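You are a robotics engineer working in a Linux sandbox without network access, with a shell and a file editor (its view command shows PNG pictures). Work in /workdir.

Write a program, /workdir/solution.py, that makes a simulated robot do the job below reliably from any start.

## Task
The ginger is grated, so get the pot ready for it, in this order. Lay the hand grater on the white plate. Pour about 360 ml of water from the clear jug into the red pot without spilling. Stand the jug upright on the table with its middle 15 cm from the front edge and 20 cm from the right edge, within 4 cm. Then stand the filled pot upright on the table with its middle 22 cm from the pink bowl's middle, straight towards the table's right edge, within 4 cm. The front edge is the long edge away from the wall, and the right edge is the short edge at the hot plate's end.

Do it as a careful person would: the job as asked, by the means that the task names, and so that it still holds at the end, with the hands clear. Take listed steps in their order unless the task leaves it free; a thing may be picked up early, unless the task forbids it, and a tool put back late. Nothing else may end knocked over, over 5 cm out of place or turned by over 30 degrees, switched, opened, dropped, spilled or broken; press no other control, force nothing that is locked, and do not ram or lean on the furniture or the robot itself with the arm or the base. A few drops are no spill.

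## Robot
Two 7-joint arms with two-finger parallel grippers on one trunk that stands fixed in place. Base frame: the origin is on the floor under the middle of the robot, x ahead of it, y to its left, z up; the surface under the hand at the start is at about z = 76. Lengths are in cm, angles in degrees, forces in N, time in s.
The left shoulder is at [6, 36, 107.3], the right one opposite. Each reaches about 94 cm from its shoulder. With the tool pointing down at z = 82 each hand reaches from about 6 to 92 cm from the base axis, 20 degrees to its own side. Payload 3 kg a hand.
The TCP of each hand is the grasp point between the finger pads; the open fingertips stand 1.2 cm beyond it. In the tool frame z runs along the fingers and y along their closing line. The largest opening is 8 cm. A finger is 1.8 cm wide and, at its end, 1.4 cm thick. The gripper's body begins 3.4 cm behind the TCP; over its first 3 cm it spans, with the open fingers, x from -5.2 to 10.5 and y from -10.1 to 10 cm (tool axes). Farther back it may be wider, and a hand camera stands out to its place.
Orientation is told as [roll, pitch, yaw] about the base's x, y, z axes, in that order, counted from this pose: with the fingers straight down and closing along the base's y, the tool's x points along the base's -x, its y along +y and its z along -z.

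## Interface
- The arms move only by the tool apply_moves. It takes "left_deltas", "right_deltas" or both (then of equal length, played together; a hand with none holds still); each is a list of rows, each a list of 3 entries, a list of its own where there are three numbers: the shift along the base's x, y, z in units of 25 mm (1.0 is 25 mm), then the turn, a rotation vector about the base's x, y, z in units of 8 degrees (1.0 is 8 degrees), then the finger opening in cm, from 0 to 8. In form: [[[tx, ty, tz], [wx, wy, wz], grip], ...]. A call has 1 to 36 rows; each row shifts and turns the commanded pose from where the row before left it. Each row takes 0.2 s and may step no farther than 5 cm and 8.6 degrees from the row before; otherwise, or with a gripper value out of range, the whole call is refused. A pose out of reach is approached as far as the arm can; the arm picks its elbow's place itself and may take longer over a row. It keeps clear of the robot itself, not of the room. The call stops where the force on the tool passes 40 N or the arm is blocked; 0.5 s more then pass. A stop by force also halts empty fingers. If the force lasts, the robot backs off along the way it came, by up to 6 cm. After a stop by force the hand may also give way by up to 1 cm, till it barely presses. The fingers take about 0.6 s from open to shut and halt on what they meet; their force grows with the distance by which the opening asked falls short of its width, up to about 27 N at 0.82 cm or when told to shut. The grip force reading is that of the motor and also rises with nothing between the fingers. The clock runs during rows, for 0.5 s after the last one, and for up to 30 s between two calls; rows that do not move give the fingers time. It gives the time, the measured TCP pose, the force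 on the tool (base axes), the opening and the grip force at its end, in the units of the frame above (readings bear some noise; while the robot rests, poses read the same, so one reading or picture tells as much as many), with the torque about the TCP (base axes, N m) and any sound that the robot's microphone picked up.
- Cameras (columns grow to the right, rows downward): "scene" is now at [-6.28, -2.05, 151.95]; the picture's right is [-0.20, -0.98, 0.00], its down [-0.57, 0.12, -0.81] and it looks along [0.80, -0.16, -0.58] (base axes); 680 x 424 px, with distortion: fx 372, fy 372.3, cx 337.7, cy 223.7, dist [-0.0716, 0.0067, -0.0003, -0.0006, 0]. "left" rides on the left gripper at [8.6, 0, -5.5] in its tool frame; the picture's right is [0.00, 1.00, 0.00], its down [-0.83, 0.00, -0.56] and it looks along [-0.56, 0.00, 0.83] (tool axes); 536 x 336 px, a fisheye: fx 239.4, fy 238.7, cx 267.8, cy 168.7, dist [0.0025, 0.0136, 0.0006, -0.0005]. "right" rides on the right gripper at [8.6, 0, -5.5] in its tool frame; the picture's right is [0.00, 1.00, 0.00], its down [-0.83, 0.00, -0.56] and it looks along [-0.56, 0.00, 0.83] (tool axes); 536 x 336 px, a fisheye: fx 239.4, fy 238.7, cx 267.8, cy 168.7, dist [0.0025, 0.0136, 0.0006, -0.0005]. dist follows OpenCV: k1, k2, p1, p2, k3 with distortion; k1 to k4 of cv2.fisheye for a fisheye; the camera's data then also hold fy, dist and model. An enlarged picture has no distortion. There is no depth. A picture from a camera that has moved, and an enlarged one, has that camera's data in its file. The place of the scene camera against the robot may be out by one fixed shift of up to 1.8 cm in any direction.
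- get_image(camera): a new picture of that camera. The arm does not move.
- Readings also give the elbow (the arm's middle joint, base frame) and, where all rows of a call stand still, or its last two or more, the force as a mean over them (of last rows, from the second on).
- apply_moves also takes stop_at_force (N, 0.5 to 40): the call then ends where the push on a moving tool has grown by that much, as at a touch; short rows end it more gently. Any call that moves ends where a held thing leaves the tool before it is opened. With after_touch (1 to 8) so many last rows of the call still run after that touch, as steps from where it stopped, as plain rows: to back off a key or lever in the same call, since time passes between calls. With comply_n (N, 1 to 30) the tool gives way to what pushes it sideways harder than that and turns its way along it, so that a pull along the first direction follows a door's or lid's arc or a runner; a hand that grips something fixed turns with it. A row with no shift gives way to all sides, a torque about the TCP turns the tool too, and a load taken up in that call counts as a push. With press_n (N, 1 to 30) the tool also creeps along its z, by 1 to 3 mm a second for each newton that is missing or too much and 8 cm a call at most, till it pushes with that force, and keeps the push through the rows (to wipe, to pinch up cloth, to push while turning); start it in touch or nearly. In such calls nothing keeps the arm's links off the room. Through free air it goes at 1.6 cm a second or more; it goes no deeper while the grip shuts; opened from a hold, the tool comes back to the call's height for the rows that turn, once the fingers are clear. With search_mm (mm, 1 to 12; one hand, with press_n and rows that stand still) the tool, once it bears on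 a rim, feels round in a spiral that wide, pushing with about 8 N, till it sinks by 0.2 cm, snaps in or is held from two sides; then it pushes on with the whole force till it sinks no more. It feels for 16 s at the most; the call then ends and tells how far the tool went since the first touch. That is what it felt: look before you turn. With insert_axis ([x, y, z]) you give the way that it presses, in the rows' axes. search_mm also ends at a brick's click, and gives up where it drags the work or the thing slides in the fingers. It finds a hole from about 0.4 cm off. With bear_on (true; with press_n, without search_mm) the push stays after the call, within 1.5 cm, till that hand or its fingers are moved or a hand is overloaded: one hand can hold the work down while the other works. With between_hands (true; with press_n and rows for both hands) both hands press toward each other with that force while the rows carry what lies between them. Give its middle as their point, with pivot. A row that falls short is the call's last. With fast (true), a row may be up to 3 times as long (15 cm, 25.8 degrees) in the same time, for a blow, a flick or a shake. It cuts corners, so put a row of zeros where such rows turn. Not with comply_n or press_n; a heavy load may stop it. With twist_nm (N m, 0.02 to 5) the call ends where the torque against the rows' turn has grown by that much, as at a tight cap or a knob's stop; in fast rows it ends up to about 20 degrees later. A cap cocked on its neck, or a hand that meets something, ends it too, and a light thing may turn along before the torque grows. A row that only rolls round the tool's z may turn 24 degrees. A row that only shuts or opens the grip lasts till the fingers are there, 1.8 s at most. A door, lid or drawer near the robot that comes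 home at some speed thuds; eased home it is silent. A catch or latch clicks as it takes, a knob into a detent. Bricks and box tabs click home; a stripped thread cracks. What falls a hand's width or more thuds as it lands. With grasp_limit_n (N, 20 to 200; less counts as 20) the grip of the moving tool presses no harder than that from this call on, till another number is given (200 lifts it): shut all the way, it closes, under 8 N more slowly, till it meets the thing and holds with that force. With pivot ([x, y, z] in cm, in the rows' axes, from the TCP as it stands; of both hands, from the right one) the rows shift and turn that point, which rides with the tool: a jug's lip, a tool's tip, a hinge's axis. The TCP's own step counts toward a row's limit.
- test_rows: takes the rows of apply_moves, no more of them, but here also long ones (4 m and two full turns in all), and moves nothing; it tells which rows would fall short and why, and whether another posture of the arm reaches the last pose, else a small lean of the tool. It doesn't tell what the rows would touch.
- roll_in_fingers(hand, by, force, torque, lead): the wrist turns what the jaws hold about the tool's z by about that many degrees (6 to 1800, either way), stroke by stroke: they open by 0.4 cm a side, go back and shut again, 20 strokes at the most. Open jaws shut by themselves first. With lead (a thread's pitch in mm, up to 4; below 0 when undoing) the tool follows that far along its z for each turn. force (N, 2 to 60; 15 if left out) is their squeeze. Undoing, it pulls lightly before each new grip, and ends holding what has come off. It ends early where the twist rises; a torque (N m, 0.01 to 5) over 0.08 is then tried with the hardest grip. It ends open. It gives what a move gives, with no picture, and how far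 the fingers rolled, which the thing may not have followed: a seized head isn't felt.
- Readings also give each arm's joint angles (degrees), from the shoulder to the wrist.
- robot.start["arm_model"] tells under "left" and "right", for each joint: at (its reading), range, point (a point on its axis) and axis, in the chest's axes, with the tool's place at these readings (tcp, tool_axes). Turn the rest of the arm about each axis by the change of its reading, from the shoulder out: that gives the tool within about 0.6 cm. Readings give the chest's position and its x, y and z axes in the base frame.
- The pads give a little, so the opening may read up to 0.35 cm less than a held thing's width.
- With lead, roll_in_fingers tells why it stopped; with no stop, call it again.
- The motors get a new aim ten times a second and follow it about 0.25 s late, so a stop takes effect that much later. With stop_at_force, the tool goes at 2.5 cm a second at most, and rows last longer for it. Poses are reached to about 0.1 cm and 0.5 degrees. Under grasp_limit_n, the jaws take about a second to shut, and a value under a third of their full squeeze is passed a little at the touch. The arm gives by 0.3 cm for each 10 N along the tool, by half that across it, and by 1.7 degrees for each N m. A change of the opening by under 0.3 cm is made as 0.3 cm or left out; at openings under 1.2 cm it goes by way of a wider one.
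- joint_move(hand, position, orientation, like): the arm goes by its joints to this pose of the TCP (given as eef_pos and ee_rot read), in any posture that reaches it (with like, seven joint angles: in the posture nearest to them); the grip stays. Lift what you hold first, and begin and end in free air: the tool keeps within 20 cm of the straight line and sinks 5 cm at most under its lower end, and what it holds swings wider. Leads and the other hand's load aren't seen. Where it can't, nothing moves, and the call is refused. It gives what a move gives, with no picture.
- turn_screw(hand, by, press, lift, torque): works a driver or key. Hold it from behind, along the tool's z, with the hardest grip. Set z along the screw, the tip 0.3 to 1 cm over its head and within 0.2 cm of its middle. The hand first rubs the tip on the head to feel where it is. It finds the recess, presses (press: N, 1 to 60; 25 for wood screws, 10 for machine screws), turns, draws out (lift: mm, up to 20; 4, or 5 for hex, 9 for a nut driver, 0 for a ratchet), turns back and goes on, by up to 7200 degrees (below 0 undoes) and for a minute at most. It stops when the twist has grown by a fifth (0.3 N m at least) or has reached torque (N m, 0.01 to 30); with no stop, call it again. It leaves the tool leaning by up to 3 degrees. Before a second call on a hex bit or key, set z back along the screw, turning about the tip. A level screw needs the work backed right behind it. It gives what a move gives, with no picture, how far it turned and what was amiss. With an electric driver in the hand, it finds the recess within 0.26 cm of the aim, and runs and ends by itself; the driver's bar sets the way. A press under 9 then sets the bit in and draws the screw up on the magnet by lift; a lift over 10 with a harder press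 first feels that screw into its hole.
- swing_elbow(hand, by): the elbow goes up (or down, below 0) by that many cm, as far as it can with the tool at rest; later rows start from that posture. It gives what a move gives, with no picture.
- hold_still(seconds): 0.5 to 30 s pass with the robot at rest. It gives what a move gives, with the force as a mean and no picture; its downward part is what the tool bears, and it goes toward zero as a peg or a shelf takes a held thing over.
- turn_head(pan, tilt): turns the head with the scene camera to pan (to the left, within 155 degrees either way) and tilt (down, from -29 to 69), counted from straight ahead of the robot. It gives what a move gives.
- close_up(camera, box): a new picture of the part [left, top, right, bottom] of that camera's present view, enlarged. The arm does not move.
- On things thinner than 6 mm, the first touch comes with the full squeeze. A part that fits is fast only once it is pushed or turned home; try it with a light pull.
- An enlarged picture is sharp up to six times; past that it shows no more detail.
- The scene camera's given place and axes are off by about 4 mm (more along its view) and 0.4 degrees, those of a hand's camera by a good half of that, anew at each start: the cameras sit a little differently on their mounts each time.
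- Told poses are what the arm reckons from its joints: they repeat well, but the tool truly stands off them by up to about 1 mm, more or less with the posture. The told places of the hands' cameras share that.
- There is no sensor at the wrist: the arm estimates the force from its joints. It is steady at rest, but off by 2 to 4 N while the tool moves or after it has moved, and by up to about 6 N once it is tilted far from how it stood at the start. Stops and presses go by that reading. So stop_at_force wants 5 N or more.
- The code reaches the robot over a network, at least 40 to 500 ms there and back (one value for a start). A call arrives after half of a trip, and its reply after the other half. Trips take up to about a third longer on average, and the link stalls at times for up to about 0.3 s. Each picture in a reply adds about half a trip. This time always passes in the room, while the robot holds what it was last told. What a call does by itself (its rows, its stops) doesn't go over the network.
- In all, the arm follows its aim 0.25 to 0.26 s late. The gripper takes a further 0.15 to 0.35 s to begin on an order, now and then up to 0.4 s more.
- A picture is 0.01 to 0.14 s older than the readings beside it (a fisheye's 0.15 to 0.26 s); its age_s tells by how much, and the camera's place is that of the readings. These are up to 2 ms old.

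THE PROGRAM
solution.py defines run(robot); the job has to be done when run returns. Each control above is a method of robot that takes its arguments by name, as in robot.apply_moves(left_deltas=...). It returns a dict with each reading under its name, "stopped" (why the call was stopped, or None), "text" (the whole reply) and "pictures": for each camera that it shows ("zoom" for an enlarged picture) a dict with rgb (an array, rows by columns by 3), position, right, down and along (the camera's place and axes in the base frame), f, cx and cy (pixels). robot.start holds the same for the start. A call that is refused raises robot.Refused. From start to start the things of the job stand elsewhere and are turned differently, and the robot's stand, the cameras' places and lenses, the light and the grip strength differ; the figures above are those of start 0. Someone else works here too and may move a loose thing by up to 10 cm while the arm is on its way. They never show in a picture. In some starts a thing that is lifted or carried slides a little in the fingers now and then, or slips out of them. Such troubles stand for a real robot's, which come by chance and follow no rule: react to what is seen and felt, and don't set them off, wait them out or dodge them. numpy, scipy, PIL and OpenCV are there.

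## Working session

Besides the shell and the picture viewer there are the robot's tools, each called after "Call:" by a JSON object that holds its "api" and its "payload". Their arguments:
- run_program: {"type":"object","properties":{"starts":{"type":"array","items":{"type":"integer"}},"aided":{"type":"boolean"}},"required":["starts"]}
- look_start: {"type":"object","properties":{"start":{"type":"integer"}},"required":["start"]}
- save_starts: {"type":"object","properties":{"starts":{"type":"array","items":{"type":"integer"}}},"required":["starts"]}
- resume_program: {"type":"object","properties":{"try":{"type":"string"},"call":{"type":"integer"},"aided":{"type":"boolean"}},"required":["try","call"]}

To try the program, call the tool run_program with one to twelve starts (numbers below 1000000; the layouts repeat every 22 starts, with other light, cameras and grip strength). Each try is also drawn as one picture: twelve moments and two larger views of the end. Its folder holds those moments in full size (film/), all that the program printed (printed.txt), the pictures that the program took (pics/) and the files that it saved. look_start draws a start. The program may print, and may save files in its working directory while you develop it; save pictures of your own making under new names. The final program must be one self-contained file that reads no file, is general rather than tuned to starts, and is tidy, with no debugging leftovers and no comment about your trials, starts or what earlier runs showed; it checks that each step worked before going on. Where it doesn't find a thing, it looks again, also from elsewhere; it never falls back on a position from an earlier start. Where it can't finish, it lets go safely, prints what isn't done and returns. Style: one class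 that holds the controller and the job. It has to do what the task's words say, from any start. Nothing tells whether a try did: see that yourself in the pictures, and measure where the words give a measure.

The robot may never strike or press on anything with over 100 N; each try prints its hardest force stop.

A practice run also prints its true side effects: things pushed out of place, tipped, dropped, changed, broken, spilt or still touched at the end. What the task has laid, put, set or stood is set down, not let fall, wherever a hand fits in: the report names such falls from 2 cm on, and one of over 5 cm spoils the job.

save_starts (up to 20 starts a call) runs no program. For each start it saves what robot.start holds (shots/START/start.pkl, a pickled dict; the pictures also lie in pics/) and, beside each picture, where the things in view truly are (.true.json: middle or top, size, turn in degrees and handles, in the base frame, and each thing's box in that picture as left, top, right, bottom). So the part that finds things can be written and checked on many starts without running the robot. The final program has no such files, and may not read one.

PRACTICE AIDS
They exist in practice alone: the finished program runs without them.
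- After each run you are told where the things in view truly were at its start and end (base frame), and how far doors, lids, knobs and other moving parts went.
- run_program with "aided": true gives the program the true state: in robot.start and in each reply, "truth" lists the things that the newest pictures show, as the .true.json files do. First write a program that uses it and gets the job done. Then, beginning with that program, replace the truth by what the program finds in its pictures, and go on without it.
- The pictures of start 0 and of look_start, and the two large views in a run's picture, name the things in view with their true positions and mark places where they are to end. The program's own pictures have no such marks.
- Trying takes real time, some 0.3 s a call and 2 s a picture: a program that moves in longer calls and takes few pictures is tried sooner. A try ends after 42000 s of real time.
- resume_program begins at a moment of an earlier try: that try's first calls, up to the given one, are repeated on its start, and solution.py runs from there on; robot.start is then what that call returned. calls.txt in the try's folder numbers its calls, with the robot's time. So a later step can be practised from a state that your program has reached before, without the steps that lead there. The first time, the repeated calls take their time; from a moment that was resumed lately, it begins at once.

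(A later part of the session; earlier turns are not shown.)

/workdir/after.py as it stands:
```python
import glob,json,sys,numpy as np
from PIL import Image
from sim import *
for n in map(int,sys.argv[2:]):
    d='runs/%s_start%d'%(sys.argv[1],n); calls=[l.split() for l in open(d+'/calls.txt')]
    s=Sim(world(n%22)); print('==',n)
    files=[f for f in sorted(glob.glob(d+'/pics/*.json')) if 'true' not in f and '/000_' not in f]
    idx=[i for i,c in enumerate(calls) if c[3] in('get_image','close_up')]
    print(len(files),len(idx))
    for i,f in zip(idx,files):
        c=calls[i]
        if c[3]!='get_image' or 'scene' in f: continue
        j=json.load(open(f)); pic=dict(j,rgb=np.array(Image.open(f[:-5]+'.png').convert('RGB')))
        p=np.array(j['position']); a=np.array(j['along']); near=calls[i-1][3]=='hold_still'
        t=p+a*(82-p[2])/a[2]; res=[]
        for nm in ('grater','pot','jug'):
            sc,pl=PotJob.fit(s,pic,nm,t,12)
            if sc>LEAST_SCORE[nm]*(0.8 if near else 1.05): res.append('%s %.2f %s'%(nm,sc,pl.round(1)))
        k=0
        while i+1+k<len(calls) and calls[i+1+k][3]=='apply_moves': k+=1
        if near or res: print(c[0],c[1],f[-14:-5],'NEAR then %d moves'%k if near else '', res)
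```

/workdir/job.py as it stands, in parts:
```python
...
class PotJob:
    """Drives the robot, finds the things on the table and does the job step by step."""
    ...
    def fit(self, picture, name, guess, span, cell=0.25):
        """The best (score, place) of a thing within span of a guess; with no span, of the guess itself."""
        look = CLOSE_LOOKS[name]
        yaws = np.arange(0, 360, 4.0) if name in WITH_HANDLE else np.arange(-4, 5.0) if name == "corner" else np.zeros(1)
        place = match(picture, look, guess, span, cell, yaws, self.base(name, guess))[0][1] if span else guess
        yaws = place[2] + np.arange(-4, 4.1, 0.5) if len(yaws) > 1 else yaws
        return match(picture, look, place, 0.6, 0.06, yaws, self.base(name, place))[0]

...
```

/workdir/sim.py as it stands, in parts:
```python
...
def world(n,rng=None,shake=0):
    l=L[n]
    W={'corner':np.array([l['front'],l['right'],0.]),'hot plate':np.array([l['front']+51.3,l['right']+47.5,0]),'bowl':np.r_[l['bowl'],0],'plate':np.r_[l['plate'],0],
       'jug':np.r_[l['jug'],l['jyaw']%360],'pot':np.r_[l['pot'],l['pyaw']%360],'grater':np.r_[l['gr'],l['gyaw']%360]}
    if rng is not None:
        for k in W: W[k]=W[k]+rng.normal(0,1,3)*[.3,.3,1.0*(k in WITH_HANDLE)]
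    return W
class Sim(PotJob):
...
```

Call:
{"api": "run_program", "payload": {"starts": [330,331,332,333,334,335,336,337,339,342,345,347]}}

```text
start 330: the program ran to its end; ended at 359 s after 188 calls; force stops 0; side effects: none; picture: runs/033_start330/film.png
truly, at the start (base frame, cm): hand grater middle [67.7, 1.7, 76.9], turned 5.0 degrees; side plate middle [66.0, 22.9, 76.9], turned -16.0 degrees; water jug middle [56.8, -12.9, 86.5], turned -83.0 degrees; red milk pot middle [85.0, -17.5, 81.3], turned -92.0 degrees; dark wooden table top [90.5, 25.0, 76.0], turned -90.0 degrees
truly, at the end (base frame, cm): hand grater middle [65.9, 22.9, 78.4], turned 4.0 degrees; side plate middle [66.0, 22.9, 76.9], turned -16.0 degrees; water jug middle [61.8, -30.2, 86.5], turned -161.0 degrees; red milk pot middle [88.3, 7.7, 81.3], turned -178.0 degrees; dark wooden table top [90.5, 25.0, 76.0], turned -90.0 degrees
truly, parts that move: left hot plate heat dial turns from 210 (shut) to 0 (open) degrees: 210 at the start, 210 to 210 on the way, 210 at the end; right hot plate heat dial turns from 210 (shut) to 0 (open) degrees: 210 at the start, 210 to 210 on the way, 210 at the end; dial turns from 0 (shut) to 355 (open) degrees: 0 at the start, 0 to 0 on the way, 0 at the end
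Done: about 365 ml poured.

start 331: the program ran to its end; ended at 337 s after 177 calls; force stops 0; side effects: none; picture: runs/033_start331/film.png
truly, at the start (base frame, cm): hand grater middle [74.6, 21.0, 76.9], turned 88.0 degrees; side plate middle [55.9, 33.5, 76.9], turned -164.0 degrees; water jug middle [56.8, 13.3, 86.5], turned 171.0 degrees; red milk pot middle [76.3, -12.2, 81.3], turned -68.0 degrees; dark wooden table top [80.5, 20.0, 76.0], turned -90.0 degrees
truly, at the end (base frame, cm): hand grater middle [56.0, 33.4, 78.4], turned 68.0 degrees; side plate middle [55.9, 33.5, 76.9], turned -164.0 degrees; water jug middle [51.3, -35.1, 86.5], turned -160.0 degrees; red milk pot middle [84.4, 3.3, 81.3], turned -180.0 degrees; dark wooden table top [80.5, 20.0, 76.0], turned -90.0 degrees; ginger piece middle [50.3, 50.1, 77.0], turned -90.0 degrees
truly, parts that move: left hot plate heat dial turns from 210 (shut) to 0 (open) degrees: 210 at the start, 210 to 210 on the way, 210 at the end; kitchen scale tare button slides from 0 (shut) to 2 (open) mm: -0 at the start, -0 to -0 on the way, -0 at the end; right hot plate heat dial turns from 210 (shut) to 0 (open) degrees: 210 at the start, 210 to 210 on the way, 210 at the end; dial turns from 0 (shut) to 355 (open) degrees: 0 at the start, 0 to 0 on the way, 0 at the end
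Done: about 351 ml poured.

start 332: the program ran to its end; ended at 324 s after 178 calls; force stops 0; side effects: none; picture: runs/033_start332/film.png
truly, at the start (base frame, cm): hand grater middle [75.2, 13.8, 76.9], turned -38.0 degrees; side plate middle [30.1, 23.2, 76.9], turned 89.0 degrees; water jug middle [39.4, -6.4, 86.5], turned 98.0 degrees; red milk pot middle [56.6, -11.1, 81.3], turned -98.0 degrees; dark wooden table top [65.5, 25.0, 76.0], turned -90.0 degrees; left hot plate heat dial middle [72.8, -14.0, 80.3], turned to 210.0 degrees (shut 210.0, open 0.0); right hot plate heat dial middle [72.8, -37.0, 80.3], turned to 210.0 degrees (shut 210.0, open 0.0); pink plastic bowl middle [67.3, 43.9, 79.0], turned -90.0 degrees; sponge middle [57.5, -41.0, 77.6]
truly, at the end (base frame, cm): hand grater middle [30.0, 23.6, 78.4], turned -174.0 degrees; side plate middle [30.1, 23.2, 76.9], turned 89.0 degrees; water jug middle [36.3, -30.0, 86.5], turned -160.0 degrees; red milk pot middle [64.1, 22.9, 81.3], turned 180.0 degrees; dark wooden table top [65.5, 25.0, 76.0], turned -90.0 degrees; ginger piece middle [35.3, 55.1, 77.0], turned -90.0 degrees; ginger root middle [45.1, 65.1, 77.1], turned -90.0 degrees
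truly, parts that move: left hot plate heat dial turns from 210 (shut) to 0 (open) degrees: 210 at the start, 210 to 210 on the way, 210 at the end; right hot plate heat dial turns from 210 (shut) to 0 (open) degrees: 210 at the start, 210 to 210 on the way, 210 at the end; dial turns from 0 (shut) to 355 (open) degrees: 0 at the start, 0 to 0 on the way, 0 at the end
Done: about 351 ml poured.

start 333: the program ran to its end; ended at 295 s after 163 calls; force stops 0; side effects: none; picture: runs/033_start333/film.png
truly, at the start (base frame, cm): hand grater middle [70.8, 36.5, 76.9], turned 104.0 degrees; side plate middle [49.6, 33.0, 76.9], turned 40.0 degrees; water jug middle [50.0, 0.9, 86.5], turned 71.0 degrees; red milk pot middle [73.1, -2.6, 81.3], turned -76.0 degrees; dark wooden table top [80.5, 20.0, 76.0], turned -90.0 degrees
truly, at the end (base frame, cm): hand grater middle [49.1, 33.6, 78.4], turned 105.0 degrees; side plate middle [49.6, 33.0, 76.9], turned 40.0 degrees; water jug middle [51.4, -35.3, 86.5], turned -162.0 degrees; red milk pot middle [85.5, 4.5, 81.3], turned -180.0 degrees; dark wooden table top [80.5, 20.0, 76.0], turned -90.0 degrees; ginger piece middle [50.3, 50.1, 77.0], turned -90.0 degrees
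truly, parts that move: left hot plate heat dial turns from 210 (shut) to 0 (open) degrees: 210 at the start, 210 to 210 on the way, 210 at the end; kitchen scale tare button slides from 0 (shut) to 2 (open) mm: -0 at the start, -0 to -0 on the way, -0 at the end; right hot plate heat dial turns from 210 (shut) to 0 (open) degrees: 210 at the start, 210 to 210 on the way, 210 at the end; dial turns from 0 (shut) to 355 (open) degrees: 0 at the start, 0 to 0 on the way, 0 at the end
Done: about 356 ml poured.

start 334: the program ran to its end; ended at 330 s after 152 calls; force stops 0; side effects: none; picture: runs/033_start334/film.png
truly, at the start (base frame, cm): hand grater middle [83.4, 17.8, 76.9], turned 147.0 degrees; side plate middle [59.3, 21.1, 76.9], turned 91.0 degrees; water jug middle [59.9, -22.0, 86.5], turned -171.0 degrees; red milk pot middle [81.6, -8.6, 81.3], turned -98.0 degrees; dark wooden table top [90.5, 25.0, 76.0], turned -90.0 degrees; sponge middle [82.5, -41.0, 77.6]
truly, at the end (base frame, cm): hand grater middle [59.4, 21.4, 78.4], turned 146.0 degrees; side plate middle [59.3, 21.1, 76.9], turned 91.0 degrees; water jug middle [62.0, -30.0, 86.5], turned -161.0 degrees; red milk pot middle [81.7, 24.5, 81.3], turned 178.0 degrees; dark wooden table top [90.5, 25.0, 76.0], turned -90.0 degrees
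truly, parts that move: left hot plate heat dial turns from 210 (shut) to 0 (open) degrees: 210 at the start, 210 to 210 on the way, 210 at the end; dial turns from 0 (shut) to 355 (open) degrees: 0 at the start, 0 to 0 on the way, 0 at the end; right hot plate heat dial turns from 210 (shut) to 0 (open) degrees: 210 at the start, 210 to 210 on the way, 210 at the end
Done: about 363 ml poured.

start 335: the program ran to its end; ended at 467 s after 222 calls; force stops 0; side effects: none; picture: runs/033_start335/film.png
truly, at the start (base frame, cm): hand grater middle [67.6, 21.6, 76.9], turned 98.0 degrees; side plate middle [46.5, 22.1, 76.9], turned 131.0 degrees; water jug middle [42.6, -3.8, 86.5], turned -177.0 degrees; red milk pot middle [65.8, -4.9, 81.3], turned 177.0 degrees; dark wooden table top [75.5, 25.0, 76.0], turned -90.0 degrees
truly, at the end (base frame, cm): hand grater middle [46.7, 21.8, 78.5], turned 98.0 degrees; side plate middle [46.5, 22.1, 76.9], turned 131.0 degrees; water jug middle [46.0, -30.8, 86.5], turned -162.0 degrees; red milk pot middle [81.3, 6.6, 81.3], turned 179.0 degrees; dark wooden table top [75.5, 25.0, 76.0], turned -90.0 degrees; ginger piece middle [45.3, 55.1, 77.0], turned -90.0 degrees
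truly, parts that move: left hot plate heat dial turns from 210 (shut) to 0 (open) degrees: 210 at the start, 210 to 210 on the way, 210 at the end; right hot plate heat dial turns from 210 (shut) to 0 (open) degrees: 210 at the start, 210 to 210 on the way, 210 at the end; dial turns from 0 (shut) to 355 (open) degrees: 0 at the start, 0 to 0 on the way, 0 at the end
Done: about 368 ml poured.

start 336: the program ran to its end; ended at 309 s after 167 calls; force stops 0; side effects: none; picture: runs/033_start336/film.png
truly, at the start (base frame, cm): hand grater middle [78.9, 22.4, 76.9], turned -20.0 degrees; side plate middle [46.6, 33.6, 76.9], turned 17.0 degrees; water jug middle [46.5, -7.7, 86.5], turned 96.0 degrees; red milk pot middle [71.3, -1.5, 81.3], turned -62.0 degrees; dark wooden table top [80.5, 25.0, 76.0], turned -90.0 degrees; pink plastic bowl middle [74.8, 41.5, 79.0], turned -90.0 degrees; left hot plate heat dial middle [87.8, -14.0, 80.3], turned to 210.0 degrees (shut 210.0, open 0.0); sponge middle [72.5, -41.0, 77.6]; ginger piece middle [50.3, 55.1, 77.0], turned -90.0 degrees; right hot plate heat dial middle [87.8, -37.0, 80.3], turned to 210.0 degrees (shut 210.0, open 0.0)
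truly, at the end (base frame, cm): hand grater middle [47.1, 33.0, 78.4], turned -22.0 degrees; side plate middle [46.6, 33.6, 76.9], turned 17.0 degrees; water jug middle [51.5, -30.6, 86.5], turned -163.0 degrees; red milk pot middle [71.5, 20.4, 81.3], turned 180.0 degrees; dark wooden table top [80.5, 25.0, 76.0], turned -90.0 degrees; ginger piece middle [50.3, 55.1, 77.0], turned -90.0 degrees
truly, parts that move: left hot plate heat dial turns from 210 (shut) to 0 (open) degrees: 210 at the start, 210 to 210 on the way, 210 at the end; right hot plate heat dial turns from 210 (shut) to 0 (open) degrees: 210 at the start, 210 to 210 on the way, 210 at the end; dial turns from 0 (shut) to 355 (open) degrees: 0 at the start, 0 to 0 on the way, 0 at the end
Done: about 365 ml poured.

start 337: the program ran to its end; ended at 293 s after 154 calls; force stops 0; side effects: none; picture: runs/033_start337/film.png
truly, at the start (base frame, cm): hand grater middle [82.4, 12.1, 76.9], turned 173.0 degrees; side plate middle [60.3, 34.7, 76.9], turned 2.0 degrees; water jug middle [52.3, -12.3, 86.5], turned 176.0 degrees; red milk pot middle [76.6, -16.5, 81.3], turned -98.0 degrees; dark wooden table top [85.5, 30.0, 76.0], turned -90.0 degrees
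truly, at the end (base frame, cm): hand grater middle [60.2, 34.6, 78.4], turned 173.0 degrees; side plate middle [60.3, 34.7, 76.9], turned 2.0 degrees; water jug middle [56.9, -25.2, 86.5], turned -163.0 degrees; red milk pot middle [90.9, 10.8, 81.3], turned -179.0 degrees; dark wooden table top [85.5, 30.0, 76.0], turned -90.0 degrees
truly, parts that move: left hot plate heat dial turns from 210 (shut) to 0 (open) degrees: 210 at the start, 210 to 210 on the way, 210 at the end; right hot plate heat dial turns from 210 (shut) to 0 (open) degrees: 210 at the start, 210 to 210 on the way, 210 at the end; dial turns from 0 (shut) to 355 (open) degrees: 0 at the start, 0 to 0 on the way, 0 at the end
Done: about 379 ml poured.

start 339: the program ran to its end; ended at 436 s after 232 calls; force stops 0; side effects: none; picture: runs/033_start339/film.png
truly, at the start (base frame, cm): hand grater middle [83.5, 5.0, 76.9], turned 61.0 degrees; side plate middle [58.3, 9.9, 76.9], turned 158.0 degrees; water jug middle [54.2, -16.0, 86.5], turned -81.0 degrees; red milk pot middle [76.6, -21.3, 81.3], turned -98.0 degrees; dark wooden table top [85.5, 25.0, 76.0], turned -90.0 degrees; sponge middle [77.5, -41.0, 77.6]
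truly, at the end (base frame, cm): hand grater middle [58.9, 9.4, 78.4], turned 42.0 degrees; side plate middle [58.3, 9.9, 76.9], turned 158.0 degrees; water jug middle [56.6, -30.3, 86.5], turned -163.0 degrees; red milk pot middle [84.4, 8.5, 81.3], turned -179.0 degrees; dark wooden table top [85.5, 25.0, 76.0], turned -90.0 degrees; ginger piece middle [55.3, 55.1, 77.0], turned -90.0 degrees
truly, parts that move: left hot plate heat dial turns from 210 (shut) to 0 (open) degrees: 210 at the start, 210 to 210 on the way, 210 at the end; right hot plate heat dial turns from 210 (shut) to 0 (open) degrees: 210 at the start, 210 to 210 on the way, 210 at the end; dial turns from 0 (shut) to 355 (open) degrees: 0 at the start, 0 to 0 on the way, 0 at the end
Not done: standing the pot (the pot does not come to stand at its spot).

start 342: the program ran to its end; ended at 376 s after 202 calls; force stops 0; side effects: none; picture: runs/033_start342/film.png
truly, at the start (base frame, cm): hand grater middle [91.0, 24.7, 76.9], turned 154.0 degrees; side plate middle [59.9, 18.3, 76.9], turned -72.0 degrees; water jug middle [58.6, -22.1, 86.5], turned -85.0 degrees; red milk pot middle [75.0, -4.5, 81.3], turned -2.0 degrees; dark wooden table top [90.5, 20.0, 76.0], turned -90.0 degrees
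truly, at the end (base frame, cm): hand grater middle [59.9, 18.5, 78.4], turned 153.0 degrees; side plate middle [59.9, 18.3, 76.9], turned -72.0 degrees; water jug middle [62.6, -35.3, 86.5], turned -162.0 degrees; red milk pot middle [86.5, 19.5, 81.3], turned -179.0 degrees; dark wooden table top [90.5, 20.0, 76.0], turned -90.0 degrees
truly, parts that move: left hot plate heat dial turns from 210 (shut) to 0 (open) degrees: 210 at the start, 210 to 210 on the way, 210 at the end; right hot plate heat dial turns from 210 (shut) to 0 (open) degrees: 210 at the start, 210 to 210 on the way, 210 at the end
Done: about 358 ml poured.

start 345: the program ran to its end; ended at 325 s after 163 calls; force stops 0; side effects: none; picture: runs/033_start345/film.png
truly, at the start (base frame, cm): hand grater middle [92.3, 10.9, 76.9], turned 132.0 degrees; side plate middle [57.6, 16.2, 76.9], turned 140.0 degrees; water jug middle [53.0, -20.8, 86.5], turned -176.0 degrees; red milk pot middle [80.3, -19.6, 81.3], turned -64.0 degrees; dark wooden table top [85.5, 20.0, 76.0], turned -90.0 degrees
truly, at the end (base frame, cm): hand grater middle [57.6, 16.1, 78.4], turned 132.0 degrees; side plate middle [57.6, 16.2, 76.9], turned 140.0 degrees; water jug middle [57.2, -35.0, 86.5], turned -161.0 degrees; red milk pot middle [78.7, 13.5, 81.3], turned 179.0 degrees; dark wooden table top [85.5, 20.0, 76.0], turned -90.0 degrees; ginger piece middle [55.3, 50.1, 77.0], turned -90.0 degrees
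truly, parts that move: left hot plate heat dial turns from 210 (shut) to 0 (open) degrees: 210 at the start, 210 to 210 on the way, 210 at the end; right hot plate heat dial turns from 210 (shut) to 0 (open) degrees: 210 at the start, 210 to 210 on the way, 210 at the end; dial turns from 0 (shut) to 355 (open) degrees: 0 at the start, 0 to 0 on the way, 0 at the end
Done: about 348 ml poured.

start 347: the program ran to its end; ended at 341 s after 170 calls; force stops 0; side effects: none; picture: runs/033_start347/film.png
truly, at the start (base frame, cm): hand grater middle [71.4, 7.5, 76.9], turned -146.0 degrees; side plate middle [39.1, 34.1, 76.9], turned 152.0 degrees; water jug middle [30.8, -28.5, 86.5], turned -62.0 degrees; red milk pot middle [57.7, -20.7, 81.3], turned -98.0 degrees; dark wooden table top [60.5, 20.0, 76.0], turned -90.0 degrees; left hot plate heat dial middle [67.8, -19.0, 80.3], turned to 210.0 degrees (shut 210.0, open 0.0); right hot plate heat dial middle [67.8, -42.0, 80.3], turned to 210.0 degrees (shut 210.0, open 0.0); hot plate middle [82.0, -30.5, 80.2], turned -90.0 degrees; pink plastic bowl middle [61.4, 29.4, 79.0], turned -90.0 degrees; sponge middle [52.5, -46.0, 77.6]
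truly, at the end (base frame, cm): hand grater middle [38.9, 33.7, 78.4], turned -145.0 degrees; side plate middle [39.1, 34.1, 76.9], turned 152.0 degrees; water jug middle [31.0, -35.5, 86.5], turned -161.0 degrees; red milk pot middle [58.1, 8.1, 81.3], turned 179.0 degrees; dark wooden table top [60.5, 20.0, 76.0], turned -90.0 degrees; ginger piece middle [30.3, 50.1, 77.0], turned -90.0 degrees; ginger root middle [40.1, 60.1, 77.1], turned -90.0 degrees; sponge middle [52.5, -46.0, 77.6]
truly, parts that move: left hot plate heat dial turns from 210 (shut) to 0 (open) degrees: 210 at the start, 210 to 210 on the way, 210 at the end; right hot plate heat dial turns from 210 (shut) to 0 (open) degrees: 210 at the start, 210 to 210 on the way, 210 at the end; dial turns from 0 (shut) to 355 (open) degrees: 0 at the start, 0 to 0 on the way, 0 at the end; kitchen scale tare button slides from 0 (shut) to 2 (open) mm: -0 at the start, -0 to -0 on the way, -0 at the end
Done: about 339 ml poured.
```

```bash
cd /workdir && for d in runs/033_start*; do echo -n "${d: -3}:$(grep -c hold_still $d/calls.txt) "; done; echo; python after.py 033 339 335 | cut -c1-150; python - <<'EOF'
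import glob,json,numpy as np
from PIL import Image
from sim import *
d='runs/033_start339'; s=Sim(world(9))
def load(f): return dict(json.load(open(f)),rgb=np.array(Image.open(f[:-5]+'.png').convert('RGB')))
fs=[f for f in sorted(glob.glob(d+'/pics/*t.json')) if 'true' not in f and '/000' not in f]
print('corner',PotJob.fit(s,load(fs[0]),'corner',s.places['corner'],13))
for f in fs[-20:]:
    p=load(f)
    if abs(p['position'][1]-30)<3: print(f[-14:],PotJob.fit(s,p,'bowl',s.places['bowl'],13))
EOF
```

```text
330:5 331:5 332:5 333:4 334:3 335:7 336:4 337:3 339:8 342:6 345:4 347:4 
== 339
69 69
8 14.2 010_right  ['pot 0.61 [ 77.5 -15.2 262. ]', 'jug 0.33 [ 77.1 -17.5 259.5]']
11 23.3 /014_left  ['grater 0.79 [83.7  5.1 61. ]']
17 34.2 /022_left  ['grater 0.83 [83.6  5.1 61. ]']
19 37.1 /024_left  ['jug 0.41 [ 53.9 -13.7 278.5]']
24 49.2 /030_left NEAR then 8 moves ['grater 0.69 [83.4  4.6 63.5]']
34 72.7 /044_left  ['grater 0.69 [59.   9.6 42. ]']
36 73.7 /046_left  ['grater 0.71 [59.1  9.6 42. ]']
39 82.2 050_right  ['pot 0.61 [ 77.4 -15.2 262.5]', 'jug 0.34 [ 77.1 -18.2 262. ]']
42 91.7 /054_left  ['jug 0.41 [ 53.9 -13.7 278.5]']
47 100.3 /061_left NEAR then 8 moves ['pot 0.27 [ 50.5 -26.5 264.5]', 'jug 0.32 [ 53.8 -13.7 278. ]']
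58 123.8 076_right  ['pot 0.62 [ 77.4 -15.1 262.5]', 'jug 0.32 [ 76.9 -18.1 261. ]']
61 133.5 /080_left  ['jug 0.40 [ 54.4 -15.  205. ]']
65 139.7 /084_left  ['jug 0.38 [ 54.4 -15.  204.5]']
68 143.6 /088_left  ['jug 0.35 [ 54.4 -15.  203. ]']
72 153.7 /093_left  ['pot 0.58 [ 77.6 -15.4 262. ]']
73 153.8 /094_left  ['pot 0.60 [ 77.6 -15.4 261.5]']
133 232.1 /160_left  ['jug 0.42 [ 59.  -29.7 197. ]']
139 244.2 167_right  ['pot 0.63 [ 77.4 -15.1 262. ]']
143 251.8 172_right NEAR then 8 moves ['pot 0.54 [ 77.6 -15.  262. ]']
157 284.8 188_right  ['pot 0.66 [ 77.6 -15.3 169. ]']
162 295.8 /194_left NEAR then 6 moves ['pot 0.50 [ 77.7 -15.3 169.5]']
173 318.1 206_right  ['pot 0.64 [ 81.6 -14.4 185. ]', 'jug 0.33 [ 81.  -14.8 182. ]']
177 324.4 210_right NEAR then 1 moves ['pot 0.42 [ 81.4 -14.3 173.5]']
184 343.0 218_right  ['pot 0.63 [ 81.6 -14.4 185. ]']
188 349.5 223_right NEAR then 8 moves ['pot 0.43 [ 81.4 -14.3 173.5]']
202 378.9 238_right  ['pot 0.66 [ 81.5 -14.5 169.5]', 'jug 0.32 [ 82.8 -13.6 176. ]']
207 390.0 /243_left NEAR then 8 moves ['pot 0.47 [ 81.6 -14.5 169.5]']
219 411.4 /256_left  ['pot 0.68 [ 93.2   8.7 176.5]', 'jug 0.33 [ 89.4   8.7 176.5]']
223 417.0 /261_left NEAR then 8 moves ['pot 0.48 [ 93.1   8.9 176.5]', 'jug 0.26 [ 92.7   9.3 352.5]']
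== 335
70 70
8 14.1 010_right  ['pot 0.42 [ 72.4  -4.9 176.5]']
11 24.2 /014_left  ['pot 0.55 [ 72.   -5.1 176.5]']
17 38.0 /023_left  ['grater 0.73 [67.5 22.  98. ]']
24 51.9 /032_left NEAR then 8 moves ['grater 0.69 [67.6 21.4 98.5]', 'pot 0.35 [67.7 20.2 98. ]']
34 73.6 /045_left  ['grater 0.77 [46.8 22.  98. ]']
36 75.3 /048_left  ['grater 0.77 [46.8 22.  98. ]']
39 83.6 052_right  ['pot 0.41 [ 72.3  -4.9 176.5]']
42 94.1 /056_left  ['jug 0.34 [ 45.1  -3.4 185. ]']
48 108.9 065_right NEAR then 1 moves ['pot 0.39 [ 72.5  -5.1 160. ]']
51 114.5 069_right  ['pot 0.43 [ 72.4  -4.9 176. ]']
54 124.2 /073_left  ['jug 0.32 [ 45.1  -3.3 185. ]']
60 139.3 081_right NEAR then 8 moves ['pot 0.38 [ 72.5  -5.  160. ]']
70 161.1 093_right  ['pot 0.43 [72.6 -4.7 97.5]']
73 171.0 /097_left  ['jug 0.38 [ 44.9  -3.4 184. ]']
78 178.4 /103_left NEAR then 8 moves ['jug 0.30 [ 44.7  -3.7 182. ]']
89 202.5 116_right  ['pot 0.44 [72.7 -4.7 97.5]']
92 212.1 /120_left  ['jug 0.37 [ 45.6  -4.5 203.5]']
96 219.9 /124_left  ['jug 0.37 [ 45.5  -4.6 203.5]']
103 235.5 /132_left  ['pot 0.64 [72.5 -5.  96.5]']
104 236.0 /133_left  ['pot 0.62 [72.5 -4.9 96.5]']
164 336.5 /200_left  ['jug 0.32 [ 48.4 -29.7 199. ]']
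167 342.3 /203_left  ['pot 0.35 [ 96.   28.6 283. ]']
170 352.1 206_right  ['pot 0.50 [72.7 -4.8 97.5]']
174 359.7 211_right NEAR then 8 moves ['pot 0.28 [72.5 -5.3 84. ]', 'jug 0.24 [74.4 -5.7 60.5]']
188 396.0 227_right  ['pot 0.51 [ 72.9  -4.5 172.5]']
193 408.4 /232_left NEAR then 8 moves ['pot 0.45 [ 72.5  -4.6 172.5]']
205 434.5 /245_left  ['pot 0.69 [ 87.2   6.6 179. ]']
209 441.9 /249_left NEAR then 8 moves ['pot 0.48 [ 87.    6.6 178.5]']
219 459.4 /260_left  ['pot 0.36 [ 96.1  28.1 283. ]']
221 461.7 /262_left  ['pot 0.69 [ 87.5   6.7 179. ]']
corner (0.7135891914367676, array([ 43.19, -49.94,   0.5 ]))
/164_left.json (0.9156597852706909, array([87.66, 29.7 ,  0.  ]))
/184_left.json (0.9111108779907227, array([87.66, 29.83,  0.  ]))
/202_left.json (0.9094347953796387, array([87.79, 29.7 ,  0.  ]))
/215_left.json (0.9028797149658203, array([87.6 , 29.58,  0.  ]))
/235_left.json (0.9073438048362732, array([87.66, 29.7 ,  0.  ]))
/254_left.json (0.9159112572669983, array([87.66, 29.76,  0.  ]))
```

```bash
cd /workdir && cmp solution.py job_032.py && echo same && python -m py_compile solution.py && echo compiles && wc -l solution.py && grep -nE "open\(|truth|pickle|imwrite|\.save\(" solution.py; ls -d */ | tail -20
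```

```text
same
compiles
940 solution.py
454:    def in_the_open(self, place):
467:        return [place for place in places if (apart(place, here) < 1 or self.in_the_open(place))
597:            if (not bend or self.in_the_open(route[len(route) // 2, :2, 3])) and self.route_clear(name, route):
__pycache__/
pics/
runs/
shots/
start0/
```

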